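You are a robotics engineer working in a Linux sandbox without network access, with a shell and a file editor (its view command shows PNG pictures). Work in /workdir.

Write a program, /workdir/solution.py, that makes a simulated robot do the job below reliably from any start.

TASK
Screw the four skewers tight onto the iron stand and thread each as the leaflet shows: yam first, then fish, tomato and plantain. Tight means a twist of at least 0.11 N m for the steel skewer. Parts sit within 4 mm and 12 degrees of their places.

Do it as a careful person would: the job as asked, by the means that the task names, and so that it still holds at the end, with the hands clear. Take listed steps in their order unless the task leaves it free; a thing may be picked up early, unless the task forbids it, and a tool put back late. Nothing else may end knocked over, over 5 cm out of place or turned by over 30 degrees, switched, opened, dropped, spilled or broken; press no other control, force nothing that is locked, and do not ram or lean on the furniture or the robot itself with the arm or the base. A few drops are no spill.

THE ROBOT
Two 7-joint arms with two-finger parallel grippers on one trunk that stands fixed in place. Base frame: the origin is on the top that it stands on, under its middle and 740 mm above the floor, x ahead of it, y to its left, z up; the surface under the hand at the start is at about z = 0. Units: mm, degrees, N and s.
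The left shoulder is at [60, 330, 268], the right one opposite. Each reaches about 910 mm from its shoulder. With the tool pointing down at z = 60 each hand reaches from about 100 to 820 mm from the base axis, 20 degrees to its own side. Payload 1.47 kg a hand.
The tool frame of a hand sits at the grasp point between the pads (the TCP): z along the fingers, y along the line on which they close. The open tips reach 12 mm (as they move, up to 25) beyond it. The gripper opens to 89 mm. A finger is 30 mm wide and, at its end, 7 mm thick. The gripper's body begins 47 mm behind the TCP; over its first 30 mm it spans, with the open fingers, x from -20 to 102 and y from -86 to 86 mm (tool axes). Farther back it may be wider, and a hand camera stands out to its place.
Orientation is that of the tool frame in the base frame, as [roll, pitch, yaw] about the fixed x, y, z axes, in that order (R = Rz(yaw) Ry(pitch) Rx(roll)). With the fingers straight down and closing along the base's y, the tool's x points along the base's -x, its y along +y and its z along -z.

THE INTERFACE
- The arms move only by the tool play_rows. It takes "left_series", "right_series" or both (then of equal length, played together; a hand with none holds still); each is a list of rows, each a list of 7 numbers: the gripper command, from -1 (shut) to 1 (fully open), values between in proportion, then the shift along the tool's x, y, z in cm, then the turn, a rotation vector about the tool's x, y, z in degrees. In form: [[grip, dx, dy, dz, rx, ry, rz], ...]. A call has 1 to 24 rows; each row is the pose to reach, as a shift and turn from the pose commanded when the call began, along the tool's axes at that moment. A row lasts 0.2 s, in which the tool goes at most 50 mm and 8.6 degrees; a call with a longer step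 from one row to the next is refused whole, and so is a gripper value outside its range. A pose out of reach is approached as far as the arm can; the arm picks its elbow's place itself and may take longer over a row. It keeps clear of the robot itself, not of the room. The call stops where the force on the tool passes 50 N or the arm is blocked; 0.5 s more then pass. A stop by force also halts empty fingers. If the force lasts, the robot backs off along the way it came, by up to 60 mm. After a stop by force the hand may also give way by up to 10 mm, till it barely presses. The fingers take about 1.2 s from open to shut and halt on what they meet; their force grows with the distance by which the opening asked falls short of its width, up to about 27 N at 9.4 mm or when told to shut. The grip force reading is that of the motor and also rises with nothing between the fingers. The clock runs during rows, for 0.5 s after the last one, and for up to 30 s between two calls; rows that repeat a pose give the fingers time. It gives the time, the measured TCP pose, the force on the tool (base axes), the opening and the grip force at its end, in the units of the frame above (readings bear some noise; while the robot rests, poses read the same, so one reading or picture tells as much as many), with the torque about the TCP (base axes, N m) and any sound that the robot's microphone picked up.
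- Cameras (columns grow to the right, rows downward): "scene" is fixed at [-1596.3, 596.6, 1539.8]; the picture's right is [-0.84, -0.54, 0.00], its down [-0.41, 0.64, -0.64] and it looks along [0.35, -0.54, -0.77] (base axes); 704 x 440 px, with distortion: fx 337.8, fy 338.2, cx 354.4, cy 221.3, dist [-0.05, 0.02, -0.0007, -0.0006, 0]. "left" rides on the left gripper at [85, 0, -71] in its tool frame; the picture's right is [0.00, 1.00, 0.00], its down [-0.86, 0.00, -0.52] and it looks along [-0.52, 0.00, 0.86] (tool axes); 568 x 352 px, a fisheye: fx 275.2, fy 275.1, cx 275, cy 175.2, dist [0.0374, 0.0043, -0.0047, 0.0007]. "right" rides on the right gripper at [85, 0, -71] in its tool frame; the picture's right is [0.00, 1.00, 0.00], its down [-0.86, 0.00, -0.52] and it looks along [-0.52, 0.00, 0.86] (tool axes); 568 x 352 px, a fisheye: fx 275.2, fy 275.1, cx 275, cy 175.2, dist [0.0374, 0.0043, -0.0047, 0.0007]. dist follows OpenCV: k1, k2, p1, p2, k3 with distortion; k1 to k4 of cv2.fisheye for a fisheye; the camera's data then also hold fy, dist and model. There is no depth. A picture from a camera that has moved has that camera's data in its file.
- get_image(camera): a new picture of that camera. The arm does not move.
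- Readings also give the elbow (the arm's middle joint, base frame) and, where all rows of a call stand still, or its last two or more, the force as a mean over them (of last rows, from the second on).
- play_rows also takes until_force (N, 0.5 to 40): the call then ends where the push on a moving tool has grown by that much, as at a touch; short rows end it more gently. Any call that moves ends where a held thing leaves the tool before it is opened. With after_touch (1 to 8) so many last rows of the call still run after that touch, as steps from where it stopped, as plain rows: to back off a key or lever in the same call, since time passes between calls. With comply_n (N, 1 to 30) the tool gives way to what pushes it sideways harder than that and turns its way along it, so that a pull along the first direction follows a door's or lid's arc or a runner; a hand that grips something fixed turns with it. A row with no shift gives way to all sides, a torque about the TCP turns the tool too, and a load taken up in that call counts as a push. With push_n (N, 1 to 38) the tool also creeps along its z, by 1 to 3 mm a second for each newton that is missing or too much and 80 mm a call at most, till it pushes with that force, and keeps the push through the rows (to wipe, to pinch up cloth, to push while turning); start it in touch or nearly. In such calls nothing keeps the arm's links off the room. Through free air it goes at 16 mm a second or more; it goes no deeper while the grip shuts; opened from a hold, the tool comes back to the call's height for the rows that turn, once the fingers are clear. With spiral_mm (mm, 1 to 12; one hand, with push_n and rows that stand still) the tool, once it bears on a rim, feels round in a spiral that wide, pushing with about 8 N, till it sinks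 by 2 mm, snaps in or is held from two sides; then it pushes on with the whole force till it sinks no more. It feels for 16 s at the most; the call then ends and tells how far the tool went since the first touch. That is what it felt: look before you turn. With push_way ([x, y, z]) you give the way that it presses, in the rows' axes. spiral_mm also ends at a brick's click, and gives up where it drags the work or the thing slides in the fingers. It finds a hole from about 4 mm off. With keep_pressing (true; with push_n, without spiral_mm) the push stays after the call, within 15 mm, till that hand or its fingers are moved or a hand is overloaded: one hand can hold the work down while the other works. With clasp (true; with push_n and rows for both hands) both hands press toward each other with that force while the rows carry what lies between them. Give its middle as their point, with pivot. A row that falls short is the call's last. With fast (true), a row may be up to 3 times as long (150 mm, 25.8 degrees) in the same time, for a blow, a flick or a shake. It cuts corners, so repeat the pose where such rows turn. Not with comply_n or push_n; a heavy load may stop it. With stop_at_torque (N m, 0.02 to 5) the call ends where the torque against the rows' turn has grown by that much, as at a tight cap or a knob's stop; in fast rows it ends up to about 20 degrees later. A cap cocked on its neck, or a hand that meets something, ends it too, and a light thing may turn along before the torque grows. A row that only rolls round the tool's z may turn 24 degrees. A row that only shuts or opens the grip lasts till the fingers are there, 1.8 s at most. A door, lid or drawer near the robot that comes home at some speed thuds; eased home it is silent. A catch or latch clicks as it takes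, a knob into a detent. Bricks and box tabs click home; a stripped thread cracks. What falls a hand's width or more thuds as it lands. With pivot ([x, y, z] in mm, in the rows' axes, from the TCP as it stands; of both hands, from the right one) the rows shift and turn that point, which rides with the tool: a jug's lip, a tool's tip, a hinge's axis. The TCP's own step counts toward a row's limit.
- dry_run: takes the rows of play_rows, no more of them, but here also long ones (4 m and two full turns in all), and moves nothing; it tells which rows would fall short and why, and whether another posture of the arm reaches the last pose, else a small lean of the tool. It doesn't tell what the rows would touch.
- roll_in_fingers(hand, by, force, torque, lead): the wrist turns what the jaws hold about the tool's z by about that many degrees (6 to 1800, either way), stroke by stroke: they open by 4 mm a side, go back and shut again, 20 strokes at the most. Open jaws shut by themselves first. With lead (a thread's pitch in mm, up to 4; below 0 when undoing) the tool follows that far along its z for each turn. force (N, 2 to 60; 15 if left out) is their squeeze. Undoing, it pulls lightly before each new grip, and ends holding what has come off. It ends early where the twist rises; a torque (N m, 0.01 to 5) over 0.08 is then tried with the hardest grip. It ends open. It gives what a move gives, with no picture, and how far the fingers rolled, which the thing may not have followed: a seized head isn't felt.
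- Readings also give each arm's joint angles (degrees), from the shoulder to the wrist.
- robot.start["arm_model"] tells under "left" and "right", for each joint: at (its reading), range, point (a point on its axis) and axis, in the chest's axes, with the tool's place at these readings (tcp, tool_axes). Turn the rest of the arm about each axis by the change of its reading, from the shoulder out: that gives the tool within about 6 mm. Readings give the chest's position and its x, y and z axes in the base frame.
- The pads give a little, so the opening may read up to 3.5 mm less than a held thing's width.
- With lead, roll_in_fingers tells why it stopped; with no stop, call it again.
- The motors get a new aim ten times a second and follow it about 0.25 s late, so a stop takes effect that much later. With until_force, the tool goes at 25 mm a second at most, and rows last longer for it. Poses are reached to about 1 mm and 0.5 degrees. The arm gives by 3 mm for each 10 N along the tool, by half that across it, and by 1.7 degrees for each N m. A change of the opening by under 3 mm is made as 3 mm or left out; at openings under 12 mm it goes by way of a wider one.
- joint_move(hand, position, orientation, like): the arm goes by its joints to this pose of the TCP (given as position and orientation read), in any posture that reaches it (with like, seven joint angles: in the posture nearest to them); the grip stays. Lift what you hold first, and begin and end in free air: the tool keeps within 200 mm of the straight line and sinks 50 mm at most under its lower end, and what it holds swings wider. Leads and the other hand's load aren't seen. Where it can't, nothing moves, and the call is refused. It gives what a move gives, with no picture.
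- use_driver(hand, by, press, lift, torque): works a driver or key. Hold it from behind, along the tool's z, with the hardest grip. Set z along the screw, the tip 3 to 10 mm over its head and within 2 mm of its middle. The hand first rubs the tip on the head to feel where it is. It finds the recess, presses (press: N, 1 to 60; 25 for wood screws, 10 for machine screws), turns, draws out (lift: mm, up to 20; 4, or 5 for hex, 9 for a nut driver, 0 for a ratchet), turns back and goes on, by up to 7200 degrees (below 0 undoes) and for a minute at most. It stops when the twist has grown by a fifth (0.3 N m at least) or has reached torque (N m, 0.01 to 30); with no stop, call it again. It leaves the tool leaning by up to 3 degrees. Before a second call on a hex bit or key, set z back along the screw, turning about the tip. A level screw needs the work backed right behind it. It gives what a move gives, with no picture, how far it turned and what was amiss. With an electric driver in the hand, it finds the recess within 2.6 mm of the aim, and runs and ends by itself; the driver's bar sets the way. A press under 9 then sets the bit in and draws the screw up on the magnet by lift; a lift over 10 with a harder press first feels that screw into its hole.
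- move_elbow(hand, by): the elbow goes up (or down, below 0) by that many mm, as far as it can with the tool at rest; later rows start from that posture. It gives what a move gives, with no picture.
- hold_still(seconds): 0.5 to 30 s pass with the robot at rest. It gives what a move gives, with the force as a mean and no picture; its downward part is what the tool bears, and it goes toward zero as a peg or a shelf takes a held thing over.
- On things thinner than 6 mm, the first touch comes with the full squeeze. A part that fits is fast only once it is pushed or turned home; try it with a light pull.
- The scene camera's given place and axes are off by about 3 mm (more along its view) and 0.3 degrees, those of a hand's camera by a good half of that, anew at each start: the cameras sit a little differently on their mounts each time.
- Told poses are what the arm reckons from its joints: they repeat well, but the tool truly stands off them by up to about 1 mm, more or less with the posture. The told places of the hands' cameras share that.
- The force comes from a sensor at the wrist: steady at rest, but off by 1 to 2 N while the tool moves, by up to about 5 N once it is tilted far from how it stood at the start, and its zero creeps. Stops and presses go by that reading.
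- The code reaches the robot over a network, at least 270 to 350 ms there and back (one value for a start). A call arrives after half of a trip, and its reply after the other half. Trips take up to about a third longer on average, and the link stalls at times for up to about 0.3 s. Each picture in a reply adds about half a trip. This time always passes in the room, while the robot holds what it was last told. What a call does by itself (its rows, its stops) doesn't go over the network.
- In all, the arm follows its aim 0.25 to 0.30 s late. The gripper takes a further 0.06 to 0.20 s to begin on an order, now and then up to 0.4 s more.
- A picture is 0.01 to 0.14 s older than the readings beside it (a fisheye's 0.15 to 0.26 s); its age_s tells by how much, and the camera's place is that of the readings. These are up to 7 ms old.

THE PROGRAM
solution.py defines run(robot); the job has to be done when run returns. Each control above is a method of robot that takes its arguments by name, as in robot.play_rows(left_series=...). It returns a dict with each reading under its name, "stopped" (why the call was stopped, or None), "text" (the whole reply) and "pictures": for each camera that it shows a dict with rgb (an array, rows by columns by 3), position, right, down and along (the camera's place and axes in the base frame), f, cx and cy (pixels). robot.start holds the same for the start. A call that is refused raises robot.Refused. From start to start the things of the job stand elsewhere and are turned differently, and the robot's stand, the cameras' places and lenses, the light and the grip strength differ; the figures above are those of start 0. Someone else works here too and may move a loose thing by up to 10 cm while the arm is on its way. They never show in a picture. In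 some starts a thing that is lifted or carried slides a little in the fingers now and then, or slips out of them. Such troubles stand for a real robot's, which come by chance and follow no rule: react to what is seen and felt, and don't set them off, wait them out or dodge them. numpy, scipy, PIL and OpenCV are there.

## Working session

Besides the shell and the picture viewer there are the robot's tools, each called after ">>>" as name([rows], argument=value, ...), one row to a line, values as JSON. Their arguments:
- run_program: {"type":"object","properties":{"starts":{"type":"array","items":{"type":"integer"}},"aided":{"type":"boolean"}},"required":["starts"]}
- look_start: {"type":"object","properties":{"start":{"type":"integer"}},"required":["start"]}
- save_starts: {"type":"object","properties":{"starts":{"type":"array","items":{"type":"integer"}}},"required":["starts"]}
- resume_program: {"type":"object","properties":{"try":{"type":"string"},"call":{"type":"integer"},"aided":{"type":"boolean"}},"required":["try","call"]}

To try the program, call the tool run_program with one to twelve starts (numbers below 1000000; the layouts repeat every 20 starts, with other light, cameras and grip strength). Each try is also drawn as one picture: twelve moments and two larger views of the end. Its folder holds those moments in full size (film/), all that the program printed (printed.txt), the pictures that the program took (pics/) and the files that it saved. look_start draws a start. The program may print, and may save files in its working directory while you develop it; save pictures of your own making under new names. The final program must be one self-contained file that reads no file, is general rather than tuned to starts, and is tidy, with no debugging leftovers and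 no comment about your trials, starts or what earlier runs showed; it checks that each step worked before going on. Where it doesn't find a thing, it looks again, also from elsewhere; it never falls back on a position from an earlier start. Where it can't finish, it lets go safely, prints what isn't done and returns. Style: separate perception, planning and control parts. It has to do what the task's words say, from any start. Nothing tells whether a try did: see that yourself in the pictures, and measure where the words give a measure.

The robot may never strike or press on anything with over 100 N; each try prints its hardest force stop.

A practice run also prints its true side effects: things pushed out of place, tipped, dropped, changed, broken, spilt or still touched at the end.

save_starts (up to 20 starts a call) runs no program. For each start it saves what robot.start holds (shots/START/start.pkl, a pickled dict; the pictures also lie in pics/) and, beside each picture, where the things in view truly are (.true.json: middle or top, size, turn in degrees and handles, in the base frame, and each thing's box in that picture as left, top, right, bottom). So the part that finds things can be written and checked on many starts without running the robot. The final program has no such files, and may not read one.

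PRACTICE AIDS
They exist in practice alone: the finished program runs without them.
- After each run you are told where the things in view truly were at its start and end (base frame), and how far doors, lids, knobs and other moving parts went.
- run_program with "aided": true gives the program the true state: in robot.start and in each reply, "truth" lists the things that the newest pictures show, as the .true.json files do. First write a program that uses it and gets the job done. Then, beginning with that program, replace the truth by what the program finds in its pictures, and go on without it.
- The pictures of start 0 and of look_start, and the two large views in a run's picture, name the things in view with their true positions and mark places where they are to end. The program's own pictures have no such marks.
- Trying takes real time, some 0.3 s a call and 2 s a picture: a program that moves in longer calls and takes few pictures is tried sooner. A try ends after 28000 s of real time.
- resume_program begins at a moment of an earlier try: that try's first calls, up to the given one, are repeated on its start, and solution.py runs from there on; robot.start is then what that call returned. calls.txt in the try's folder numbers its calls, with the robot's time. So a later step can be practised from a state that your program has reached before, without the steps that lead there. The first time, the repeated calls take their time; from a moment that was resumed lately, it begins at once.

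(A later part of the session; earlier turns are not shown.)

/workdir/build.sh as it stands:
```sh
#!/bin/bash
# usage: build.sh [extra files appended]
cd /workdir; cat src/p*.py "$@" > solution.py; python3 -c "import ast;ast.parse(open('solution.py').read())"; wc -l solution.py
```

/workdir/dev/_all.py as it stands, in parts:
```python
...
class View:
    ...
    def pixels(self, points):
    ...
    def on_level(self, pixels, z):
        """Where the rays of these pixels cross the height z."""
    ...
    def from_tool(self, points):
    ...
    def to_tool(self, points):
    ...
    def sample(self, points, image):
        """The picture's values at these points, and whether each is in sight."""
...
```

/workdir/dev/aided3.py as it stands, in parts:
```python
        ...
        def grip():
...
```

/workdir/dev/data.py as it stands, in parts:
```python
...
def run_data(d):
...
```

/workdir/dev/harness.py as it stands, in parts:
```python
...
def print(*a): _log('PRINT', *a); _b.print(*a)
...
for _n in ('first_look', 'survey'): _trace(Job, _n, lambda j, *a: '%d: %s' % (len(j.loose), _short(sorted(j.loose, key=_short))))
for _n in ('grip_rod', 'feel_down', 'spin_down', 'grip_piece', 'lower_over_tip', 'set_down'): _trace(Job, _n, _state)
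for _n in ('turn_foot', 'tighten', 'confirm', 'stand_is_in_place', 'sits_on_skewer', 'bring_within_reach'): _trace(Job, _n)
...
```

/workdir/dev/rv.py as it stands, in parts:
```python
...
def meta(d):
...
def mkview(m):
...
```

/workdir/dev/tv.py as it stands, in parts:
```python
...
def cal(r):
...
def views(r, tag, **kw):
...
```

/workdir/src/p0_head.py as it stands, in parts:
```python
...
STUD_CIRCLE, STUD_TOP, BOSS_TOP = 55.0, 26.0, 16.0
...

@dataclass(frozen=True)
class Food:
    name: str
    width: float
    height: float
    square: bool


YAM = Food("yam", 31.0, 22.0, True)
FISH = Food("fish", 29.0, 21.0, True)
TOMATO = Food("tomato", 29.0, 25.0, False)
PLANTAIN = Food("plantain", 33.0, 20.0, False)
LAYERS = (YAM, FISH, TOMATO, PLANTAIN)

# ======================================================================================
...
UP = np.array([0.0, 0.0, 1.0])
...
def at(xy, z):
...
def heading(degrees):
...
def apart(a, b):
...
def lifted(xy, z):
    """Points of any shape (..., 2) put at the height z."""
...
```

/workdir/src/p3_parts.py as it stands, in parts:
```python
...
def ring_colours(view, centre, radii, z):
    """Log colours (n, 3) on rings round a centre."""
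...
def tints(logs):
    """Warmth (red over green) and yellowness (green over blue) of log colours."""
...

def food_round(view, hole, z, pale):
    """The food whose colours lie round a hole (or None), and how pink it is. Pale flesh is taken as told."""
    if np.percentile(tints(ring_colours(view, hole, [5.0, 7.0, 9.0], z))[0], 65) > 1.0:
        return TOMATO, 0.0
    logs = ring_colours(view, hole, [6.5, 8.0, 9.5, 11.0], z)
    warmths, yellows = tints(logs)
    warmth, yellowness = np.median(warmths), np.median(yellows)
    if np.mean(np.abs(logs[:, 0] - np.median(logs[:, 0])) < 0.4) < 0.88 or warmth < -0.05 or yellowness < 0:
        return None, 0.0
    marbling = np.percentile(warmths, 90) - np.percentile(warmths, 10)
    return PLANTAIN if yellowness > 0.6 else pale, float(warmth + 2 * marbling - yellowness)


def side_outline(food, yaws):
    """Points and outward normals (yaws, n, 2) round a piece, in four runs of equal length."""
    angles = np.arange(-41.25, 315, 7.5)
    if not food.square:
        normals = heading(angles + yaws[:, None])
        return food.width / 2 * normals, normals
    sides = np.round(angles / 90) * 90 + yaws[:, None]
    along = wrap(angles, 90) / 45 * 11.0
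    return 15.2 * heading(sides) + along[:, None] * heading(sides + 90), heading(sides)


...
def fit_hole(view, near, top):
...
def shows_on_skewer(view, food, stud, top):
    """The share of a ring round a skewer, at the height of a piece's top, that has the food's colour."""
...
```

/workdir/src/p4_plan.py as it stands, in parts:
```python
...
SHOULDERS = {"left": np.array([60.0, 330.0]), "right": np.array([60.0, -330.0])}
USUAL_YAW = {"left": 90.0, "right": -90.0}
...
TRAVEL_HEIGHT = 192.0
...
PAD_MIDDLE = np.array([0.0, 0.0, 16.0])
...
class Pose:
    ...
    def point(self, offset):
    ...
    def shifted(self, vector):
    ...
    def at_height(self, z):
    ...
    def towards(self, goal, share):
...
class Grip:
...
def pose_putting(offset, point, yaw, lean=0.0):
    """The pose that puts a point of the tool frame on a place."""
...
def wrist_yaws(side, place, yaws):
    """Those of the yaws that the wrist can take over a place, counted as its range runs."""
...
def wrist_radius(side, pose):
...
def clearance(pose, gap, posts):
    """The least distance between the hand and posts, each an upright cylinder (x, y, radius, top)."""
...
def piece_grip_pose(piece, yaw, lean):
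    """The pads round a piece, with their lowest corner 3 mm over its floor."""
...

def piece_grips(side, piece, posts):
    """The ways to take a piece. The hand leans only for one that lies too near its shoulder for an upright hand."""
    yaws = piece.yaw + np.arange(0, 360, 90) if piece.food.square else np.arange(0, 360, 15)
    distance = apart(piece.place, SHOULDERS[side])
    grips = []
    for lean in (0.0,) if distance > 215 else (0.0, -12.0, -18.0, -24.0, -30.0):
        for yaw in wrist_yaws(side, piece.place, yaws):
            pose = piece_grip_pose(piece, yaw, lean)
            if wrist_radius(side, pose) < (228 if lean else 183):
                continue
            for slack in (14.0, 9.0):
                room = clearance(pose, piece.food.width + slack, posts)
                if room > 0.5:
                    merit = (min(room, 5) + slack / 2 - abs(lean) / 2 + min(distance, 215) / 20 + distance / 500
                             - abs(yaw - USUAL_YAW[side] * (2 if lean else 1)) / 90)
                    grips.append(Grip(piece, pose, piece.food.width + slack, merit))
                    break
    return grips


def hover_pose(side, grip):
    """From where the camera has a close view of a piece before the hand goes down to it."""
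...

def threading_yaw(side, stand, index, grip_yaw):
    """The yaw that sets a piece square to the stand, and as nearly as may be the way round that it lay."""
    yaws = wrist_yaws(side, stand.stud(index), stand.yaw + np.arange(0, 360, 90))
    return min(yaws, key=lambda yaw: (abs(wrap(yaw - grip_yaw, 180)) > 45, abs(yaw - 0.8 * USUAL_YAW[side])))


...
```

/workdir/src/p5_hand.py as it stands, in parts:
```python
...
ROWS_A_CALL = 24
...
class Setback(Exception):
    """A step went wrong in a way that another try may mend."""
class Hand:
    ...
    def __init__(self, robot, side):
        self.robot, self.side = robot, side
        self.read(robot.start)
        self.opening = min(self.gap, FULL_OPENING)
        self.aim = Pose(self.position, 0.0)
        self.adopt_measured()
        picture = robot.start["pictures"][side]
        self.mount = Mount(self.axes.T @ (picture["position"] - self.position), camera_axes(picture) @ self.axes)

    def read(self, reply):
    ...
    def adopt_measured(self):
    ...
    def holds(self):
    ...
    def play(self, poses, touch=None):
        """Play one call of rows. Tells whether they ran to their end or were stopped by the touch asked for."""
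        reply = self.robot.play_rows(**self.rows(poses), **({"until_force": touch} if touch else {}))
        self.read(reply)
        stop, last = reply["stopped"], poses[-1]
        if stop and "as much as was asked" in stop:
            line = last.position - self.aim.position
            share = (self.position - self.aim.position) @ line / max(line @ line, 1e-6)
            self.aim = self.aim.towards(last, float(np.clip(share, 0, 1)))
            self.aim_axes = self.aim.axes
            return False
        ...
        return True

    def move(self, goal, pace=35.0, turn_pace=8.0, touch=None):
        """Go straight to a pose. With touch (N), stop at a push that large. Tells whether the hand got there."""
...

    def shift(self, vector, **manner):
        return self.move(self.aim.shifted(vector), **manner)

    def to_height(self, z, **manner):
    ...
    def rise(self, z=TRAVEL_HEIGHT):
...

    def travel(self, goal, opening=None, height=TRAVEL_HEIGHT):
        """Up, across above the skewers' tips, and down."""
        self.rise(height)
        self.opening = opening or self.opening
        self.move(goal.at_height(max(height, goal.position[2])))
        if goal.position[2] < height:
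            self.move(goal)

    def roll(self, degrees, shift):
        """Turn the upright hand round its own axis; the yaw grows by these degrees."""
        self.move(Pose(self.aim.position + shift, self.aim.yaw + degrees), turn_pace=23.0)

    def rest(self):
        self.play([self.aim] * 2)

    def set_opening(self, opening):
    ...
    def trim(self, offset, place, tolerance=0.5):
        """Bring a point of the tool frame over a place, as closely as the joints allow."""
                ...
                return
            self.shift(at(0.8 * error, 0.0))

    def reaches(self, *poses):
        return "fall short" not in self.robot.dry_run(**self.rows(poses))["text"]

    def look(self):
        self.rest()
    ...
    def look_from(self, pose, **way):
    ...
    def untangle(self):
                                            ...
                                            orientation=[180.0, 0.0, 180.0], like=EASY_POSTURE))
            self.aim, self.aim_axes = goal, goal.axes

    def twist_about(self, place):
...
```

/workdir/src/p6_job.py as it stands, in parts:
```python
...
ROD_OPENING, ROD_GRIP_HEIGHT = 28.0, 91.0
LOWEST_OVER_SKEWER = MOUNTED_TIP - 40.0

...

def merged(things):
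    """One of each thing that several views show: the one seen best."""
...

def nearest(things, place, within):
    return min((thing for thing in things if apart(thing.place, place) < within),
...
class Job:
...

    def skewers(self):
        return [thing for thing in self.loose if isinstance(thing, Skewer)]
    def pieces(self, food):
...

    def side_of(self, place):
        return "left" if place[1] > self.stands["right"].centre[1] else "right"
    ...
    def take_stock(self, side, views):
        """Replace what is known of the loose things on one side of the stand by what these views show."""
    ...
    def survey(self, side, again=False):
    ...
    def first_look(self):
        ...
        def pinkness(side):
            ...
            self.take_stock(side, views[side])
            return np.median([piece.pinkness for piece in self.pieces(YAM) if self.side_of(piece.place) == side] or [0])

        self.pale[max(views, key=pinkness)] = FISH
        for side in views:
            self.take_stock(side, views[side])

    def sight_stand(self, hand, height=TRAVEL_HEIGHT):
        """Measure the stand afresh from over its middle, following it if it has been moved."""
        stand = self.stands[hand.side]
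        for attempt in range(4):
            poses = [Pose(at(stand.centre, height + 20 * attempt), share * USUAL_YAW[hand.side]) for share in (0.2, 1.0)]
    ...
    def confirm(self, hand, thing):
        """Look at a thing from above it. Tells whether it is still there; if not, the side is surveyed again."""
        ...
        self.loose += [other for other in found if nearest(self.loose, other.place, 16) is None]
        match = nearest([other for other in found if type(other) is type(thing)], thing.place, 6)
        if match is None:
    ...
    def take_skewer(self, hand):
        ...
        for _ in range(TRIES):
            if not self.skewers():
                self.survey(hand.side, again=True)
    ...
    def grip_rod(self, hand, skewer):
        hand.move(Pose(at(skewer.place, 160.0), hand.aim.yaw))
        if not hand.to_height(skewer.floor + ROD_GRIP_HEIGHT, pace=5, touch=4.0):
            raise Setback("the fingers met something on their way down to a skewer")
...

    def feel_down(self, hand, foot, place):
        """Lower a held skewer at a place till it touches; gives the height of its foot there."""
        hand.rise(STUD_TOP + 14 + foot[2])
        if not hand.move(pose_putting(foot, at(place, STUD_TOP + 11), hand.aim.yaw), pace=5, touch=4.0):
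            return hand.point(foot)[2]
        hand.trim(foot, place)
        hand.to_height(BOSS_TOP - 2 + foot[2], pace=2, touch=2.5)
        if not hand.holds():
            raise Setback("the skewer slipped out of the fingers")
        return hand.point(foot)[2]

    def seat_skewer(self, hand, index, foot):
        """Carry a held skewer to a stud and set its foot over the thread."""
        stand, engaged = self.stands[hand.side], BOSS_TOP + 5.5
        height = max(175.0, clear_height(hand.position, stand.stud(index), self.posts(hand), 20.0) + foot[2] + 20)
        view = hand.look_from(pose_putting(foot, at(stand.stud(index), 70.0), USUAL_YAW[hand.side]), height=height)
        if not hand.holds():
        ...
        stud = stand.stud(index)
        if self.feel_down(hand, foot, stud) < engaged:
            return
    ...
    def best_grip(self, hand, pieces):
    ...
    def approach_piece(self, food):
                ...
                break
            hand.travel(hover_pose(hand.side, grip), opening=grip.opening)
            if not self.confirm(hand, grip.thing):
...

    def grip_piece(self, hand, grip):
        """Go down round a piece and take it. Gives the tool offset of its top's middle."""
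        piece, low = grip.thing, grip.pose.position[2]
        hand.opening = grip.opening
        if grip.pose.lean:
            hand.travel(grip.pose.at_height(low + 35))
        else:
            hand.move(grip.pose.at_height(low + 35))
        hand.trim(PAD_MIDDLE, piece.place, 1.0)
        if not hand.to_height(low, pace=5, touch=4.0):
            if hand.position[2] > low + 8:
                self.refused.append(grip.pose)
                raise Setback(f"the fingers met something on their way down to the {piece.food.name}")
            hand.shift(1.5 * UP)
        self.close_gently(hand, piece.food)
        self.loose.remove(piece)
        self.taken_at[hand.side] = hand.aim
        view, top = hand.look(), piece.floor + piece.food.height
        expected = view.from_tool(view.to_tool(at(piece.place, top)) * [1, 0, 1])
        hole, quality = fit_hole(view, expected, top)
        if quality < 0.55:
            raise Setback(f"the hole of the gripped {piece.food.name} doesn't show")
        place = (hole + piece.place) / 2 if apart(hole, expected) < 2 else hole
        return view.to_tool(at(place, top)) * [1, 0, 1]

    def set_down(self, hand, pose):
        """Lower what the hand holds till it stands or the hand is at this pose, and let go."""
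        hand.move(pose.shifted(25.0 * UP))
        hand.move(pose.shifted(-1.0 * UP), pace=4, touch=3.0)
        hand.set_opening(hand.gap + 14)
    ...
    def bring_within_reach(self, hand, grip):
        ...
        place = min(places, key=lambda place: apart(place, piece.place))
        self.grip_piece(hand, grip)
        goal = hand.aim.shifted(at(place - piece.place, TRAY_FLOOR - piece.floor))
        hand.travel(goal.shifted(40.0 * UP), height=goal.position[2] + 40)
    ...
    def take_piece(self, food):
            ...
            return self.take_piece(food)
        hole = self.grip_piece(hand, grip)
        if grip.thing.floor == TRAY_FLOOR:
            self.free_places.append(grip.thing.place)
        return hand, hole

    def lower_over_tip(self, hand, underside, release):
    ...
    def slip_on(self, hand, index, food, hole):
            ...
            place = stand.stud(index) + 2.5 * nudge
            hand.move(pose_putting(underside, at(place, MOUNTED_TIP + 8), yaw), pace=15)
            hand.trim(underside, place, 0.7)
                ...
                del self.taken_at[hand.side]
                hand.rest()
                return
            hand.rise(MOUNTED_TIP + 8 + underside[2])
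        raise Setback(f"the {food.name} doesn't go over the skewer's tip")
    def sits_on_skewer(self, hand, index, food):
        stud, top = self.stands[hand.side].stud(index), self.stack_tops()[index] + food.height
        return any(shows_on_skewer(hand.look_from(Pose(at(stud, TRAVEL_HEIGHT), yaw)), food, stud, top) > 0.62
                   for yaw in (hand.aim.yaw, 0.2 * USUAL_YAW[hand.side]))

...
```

View /workdir/pics/a.png

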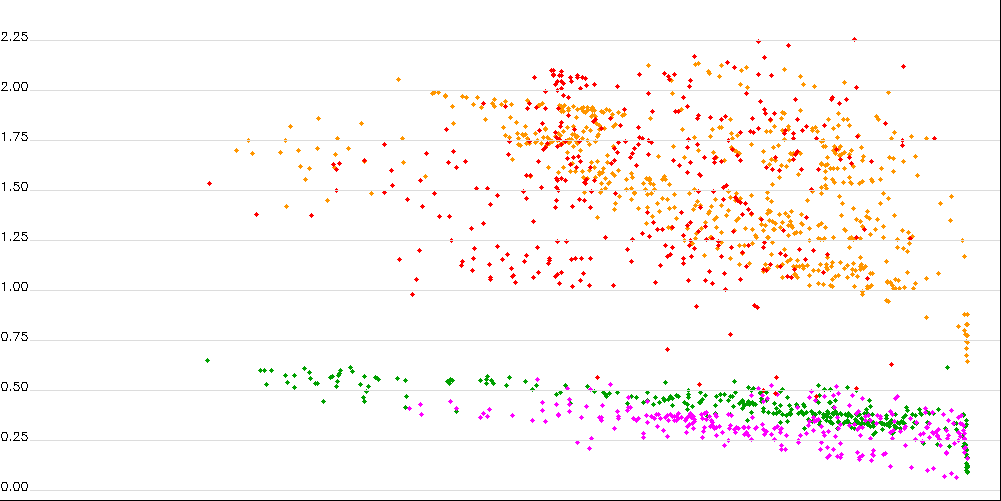

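```bash
cd /workdir; python3 - <<'E'
def sub(f,a,b,n=1):
    s=open(f).read(); assert s.count(a)>=1,(f,a); assert n!=1 or s.count(a)==1,(f,a,s.count(a)); open(f,'w').write(s.replace(a,b))
def between(f,a,b,new):
    s=open(f).read(); i=s.index(a); j=s.index(b,i); open(f,'w').write(s[:i]+new+s[j:])
P0,P3,P4,P5,P6=['src/'+n for n in ('p0_head.py','p3_parts.py','p4_plan.py','p5_hand.py','p6_job.py')]
between(P0,'@dataclass(frozen=True)','LAYERS =','''@dataclass(frozen=True)
class Food:
    name: str
    width: float
    height: float
    square: bool
    gentle_opening: float


YAM = Food("yam", 31.0, 22.0, True, 28.0)
FISH = Food("fish", 29.0, 21.0, True, 26.5)
TOMATO = Food("tomato", 29.0, 25.0, False, 26.3)
PLANTAIN = Food("plantain", 33.0, 20.0, False, 30.0)
''')
between(P3,'def food_round','def side_outline','''def food_round(view, hole, z, pale):
    """The food whose colours lie round a hole (or None), and how pink it is. Pale flesh is taken as told."""
    warmths, yellows = tints(ring_colours(view, hole, [5.0, 7.0, 9.0, 11.0], z))
    if np.percentile(warmths - yellows, 75) > 0.45:
        return TOMATO, 0.0
    logs = ring_colours(view, hole, [6.5, 8.0, 9.5, 11.0], z)
    warmths, yellows = tints(logs)
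    red, warmth, yellowness = np.median(logs[:, 0]), np.median(warmths), np.median(yellows)
    if np.mean(np.abs(logs[:, 0] - red) < 0.4) < 0.88 or warmth < -0.05 or yellowness < 0:
        return None, 0.0
    glare = (np.exp(red) / 261) ** 4
    marbling = np.percentile(warmths, 90) - np.percentile(warmths, 10)
    return PLANTAIN if warmth + yellowness > 0.85 - 0.37 * glare else pale, float(warmth + 2 * marbling - yellowness)


''')
between(P4,'def piece_grips','def threading_yaw','''def piece_grips(side, piece, posts):
    """The ways to take a piece. The hand leans only for one that lies too near its shoulder for an upright hand."""
    yaws = piece.yaw + np.arange(0, 360, 90) if piece.food.square else np.arange(0, 360, 15)
    distance = apart(piece.place, SHOULDERS[side])
    grips = []
    for lean in (0.0,) if distance > 235 else (0.0, -12.0, -18.0, -24.0, -30.0):
        for yaw in wrist_yaws(side, piece.place, yaws):
            pose = piece_grip_pose(piece, yaw, lean)
            if wrist_radius(side, pose) < (228 if lean else 205):
                continue
            for slack in (14.0, 9.0):
                room = clearance(pose, piece.food.width + slack, posts)
                if room > 0.5:
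                    merit = (min(room, 5) + slack / 2 - abs(lean) / 2 + min(distance, 235) / 20 + distance / 500
                             - abs(yaw - USUAL_YAW[side] * (2 if lean else 1)) / 90)
                    grips.append(Grip(piece, pose, piece.food.width + slack, merit))
                    break
    return grips


''')
sub(P5,'''        self.adopt_measured()
        picture''','''        self.settled = True
        self.adopt_measured()
        picture''')
sub(P5,'''        stop, last = reply["stopped"], poses[-1]
''','''        stop, last = reply["stopped"], poses[-1]
        self.settled = not stop and len(poses) > 1 and poses[-2] is last
''')
between(P5,'    def move(self','    def shift(','''    def move(self, goal, pace=35.0, turn_pace=8.0, touch=None, settle=False):
        """Go straight to a pose. With touch (N), stop at a push that large. Tells whether the hand got there."""
        start = self.aim
        count = int(max(np.linalg.norm(goal.position - start.position) / pace,
                        np.hypot(goal.yaw - start.yaw, goal.lean - start.lean) / turn_pace)) + 1
        poses = [start.towards(goal, (row + 1) / count) for row in range(count)]
        poses += poses[-1:] * (2 * settle)
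        return all(self.play(poses[row:row + ROWS_A_CALL], touch) for row in range(0, len(poses), ROWS_A_CALL))

''')
between(P5,'    def travel(self','    def roll(','''    def travel(self, goal, opening=None, height=TRAVEL_HEIGHT):
        """Up, across above the skewers' tips, and down."""
        if apart(goal.position, self.aim.position) > 4 or abs(goal.yaw - self.aim.yaw) > 6:
            self.rise(height)
        self.opening = opening or self.opening
        if goal.position[2] < min(height, self.aim.position[2]) - 1:
            self.move(goal.at_height(min(height, self.aim.position[2])))
        self.move(goal, settle=True)

''')
sub(P5,'''        self.play([self.aim] * 2)
''','''        if not self.settled:
            self.play([self.aim] * 2)
''')
sub(P5,"self.shift(at(0.8 * error, 0.0))","self.shift(at(0.8 * error, 0.0), settle=True)")
between(P5,'    def reaches(','    def look(','')
sub(P5,"            self.aim, self.aim_axes = goal, goal.axes\n","            self.aim, self.aim_axes, self.settled = goal, goal.axes, False\n")

between(P6,'def merged','def nearest','''def kind_of(thing):
    return getattr(thing, "food", Skewer)


def merged(things):
    """One of each thing that several views show: of the kind that most of them tell, the one seen best."""
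    things, kept = sorted(things, key=lambda thing: -thing.quality), []
    while things:
        same = [thing for thing in things if apart(thing.place, things[0].place) < 16]
        kinds = [kind_of(thing) for thing in same]
        kept.append(max(same, key=lambda thing: kinds.count(kind_of(thing))))
        things = [thing for thing in things if thing not in same]
    return kept


''')
between(P6,'    def skewers(self)','    def side_of','''    def all_of(self, kind):
        return [thing for thing in self.loose if kind_of(thing) is kind]

''')
sub(P6,'self.skewers()','self.all_of(Skewer)',0); sub(P6,'self.pieces(','self.all_of(',0)
sub(P6,'''        for side in views:
            self.take_stock(side, views[side])
''','''        for side in views:
            self.take_stock(side, views[side])
        if any(len(self.all_of(kind)) != 4 for kind in (Skewer, *LAYERS)):
            for side in views:
                self.survey(side, again=True)
''')
sub(P6,"if type(other) is type(thing)]","if kind_of(other) is kind_of(thing)]")
sub(P6,"        hand.move(Pose(at(skewer.place, 160.0), hand.aim.yaw))\n","        hand.move(Pose(at(skewer.place, 165.0), hand.aim.yaw))\n")
between(P6,'    def feel_down','    def seat_skewer','''    def feel_down(self, hand, foot, place):
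        """Lower a held skewer at a place till it goes no farther; gives the height of its foot there."""
        hand.rise(STUD_TOP + 11 + foot[2])
        if not hand.move(pose_putting(foot, at(place, STUD_TOP + 10), hand.aim.yaw), pace=5, touch=4.0, settle=True):
            return hand.point(foot)[2]
        hand.trim(foot, place)
        for _ in range(3):
            before = hand.point(foot)[2]
            hand.to_height(BOSS_TOP - 2 + foot[2], pace=2, touch=2.5)
            if hand.point(foot)[2] < ENGAGED or hand.point(foot)[2] > before - 0.7:
                break
        if not hand.holds():
            raise Setback("the skewer slipped out of the fingers")
        return hand.point(foot)[2]

''')
sub(P6,"        stand, engaged = self.stands[hand.side], BOSS_TOP + 5.5\n","        stand = self.stands[hand.side]\n")
sub(P6,"< engaged","< ENGAGED",0)
sub(P6,"LOWEST_OVER_SKEWER =","ENGAGED = BOSS_TOP + 5.5\nLOWEST_OVER_SKEWER =")
between(P6,'            hand.travel(hover_pose(','    def grip_piece','''            hand.travel(grip.pose.shifted(64.0 * UP), opening=grip.opening)
            if self.confirm(hand, grip.thing):
                closer = self.best_grip(hand, [grip.thing])
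                if closer and abs(closer.pose.yaw - grip.pose.yaw) < 20 and closer.pose.lean == grip.pose.lean:
                    return hand, closer
        raise Setback(f"the hand finds no way to take a piece of {food.name}")

    def close_gently(self, hand, food):
        """Close in steps till the pads press with a few newtons, which leaves no dent. Fish is wider one way."""
        for short in ([-3.2] if food is FISH else []) + [0.0, 0.7, 1.5]:
            if hand.opening - (food.gentle_opening - short) < 3:
                hand.set_opening(food.width + 4)
            hand.set_opening(food.gentle_opening - short)
            if hand.squeeze > 2.5:
                return
        raise Setback(f"the fingers closed on no {food.name}")

''')
between(P6,'    def grip_piece','    def set_down','''    def grip_piece(self, hand, grip):
        """Go down round a piece and close the fingers on it."""
        piece, low = grip.thing, grip.pose.position[2]
        hand.opening = grip.opening
        self.refused.append(grip.pose)
        hand.move(grip.pose.shifted(32.0 * UP), settle=True)
        hand.trim(PAD_MIDDLE, piece.place, 1.0)
        if not hand.to_height(low, pace=5, touch=4.0):
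            if hand.position[2] > low + 8:
                raise Setback(f"the fingers met something on their way down to the {piece.food.name}")
            hand.shift(1.5 * UP)
        self.refused.pop()
        self.close_gently(hand, piece.food)
        self.loose.remove(piece)
        self.taken_at[hand.side] = hand.aim

    def hole_in_hand(self, hand, piece):
        """The tool offset of the middle of a gripped piece's top."""
        view, top = hand.look(), piece.floor + piece.food.height
        expected = view.from_tool(view.to_tool(at(piece.place, top)) * [1, 0, 1])
        hole, quality = fit_hole(view, expected, top)
        if quality < 0.55:
            raise Setback(f"the hole of the gripped {piece.food.name} doesn't show")
        place = (hole + piece.place) / 2 if apart(hole, expected) < 2 else hole
        return view.to_tool(at(place, top)) * [1, 0, 1]

''')
sub(P6,'''        hole = self.grip_piece(hand, grip)
''','''        self.grip_piece(hand, grip)
''')
sub(P6,"        return hand, hole\n","        return hand, self.hole_in_hand(hand, grip.thing)\n")
sub(P6,"MOUNTED_TIP + 8), yaw), pace=15)","MOUNTED_TIP + 8), yaw), pace=15, settle=True)")
sub(P6,'''                hand.rest()
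                return
''','''                return
''')
sub(P6,'''        hand.move(pose.shifted(25.0 * UP))
        hand.move(pose.shifted(-1.0 * UP), pace=4, touch=3.0)''','''        hand.move(pose.shifted(-1.0 * UP), pace=4, touch=3.0)''')
sub(P6,'''        return any(shows_on_skewer(hand.look_from(Pose(at(stud, TRAVEL_HEIGHT), yaw)), food, stud, top) > 0.62
                   for yaw in (hand.aim.yaw, 0.2 * USUAL_YAW[hand.side]))''','''        poses = hand.aim.at_height(TRAVEL_HEIGHT), Pose(at(stud, TRAVEL_HEIGHT), 0.2 * USUAL_YAW[hand.side])
        return any(shows_on_skewer(hand.look_from(pose), food, stud, top) > 0.62 for pose in poses)''')
sub('dev/harness.py',"'grip_piece', 'lower","'grip_piece', 'hole_in_hand', 'lower")
E
cd dev; cat > t16.py <<'E'
import tv, rv, collections, glob
from rv import *
C=collections.Counter()
def add(v,truth,tag,off=0):
    for t in truth:
        f=[f for f in LAYERS if f.name in t['name']]
        if not f or t['centre'][2]>22: continue
        f=f[0]; c=np.array(t['centre'][:2])+off; z=4+f.height
        if apart(c,v.tcp)>260 or not v.sample(lifted(c+10*heading(np.arange(0,360,45)),z),v.red)[1].all(): continue
        c,q=fit_hole(v,c,z)
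        if q<0.7: continue
        g=food_round(v,v.on_level(v.pixels(at(c,z)),26),26,f if f.square else YAM)[0]; C[f.name,g and g.name]+=1
        if g is not f: print(tag,f.name,g and g.name,c,v.tcp)
for r in tv.RUNS:
    for m in tv.run_data(r):
        if m['tag'] in('survey','resurvey','hover'): add(tv.mkview(m,tv.cal(r)[m['side']][0]),m['truth'],r[-3:]+m['tag'])
for d in ('018_start401','018_start409'):
    for m in meta(d)[:170]:
        if m['tag'] in('survey_views','confirm'): add(mkview(m),m['truth'],d[-3:]+m['tag'])
print(C)
E
python3 t16.py | tail -30
```

```text
314survey yam plantain [259.5 -27.1] [ 265.2 -259.5  240.4]
Counter({('plantain', 'plantain'): 519, ('tomato', 'tomato'): 302, ('yam', 'yam'): 277, ('fish', 'fish'): 214, ('yam', 'plantain'): 1})
```

```bash
cd /workdir; ./build.sh dev/harness.py
```

```text
1411 solution.py
```

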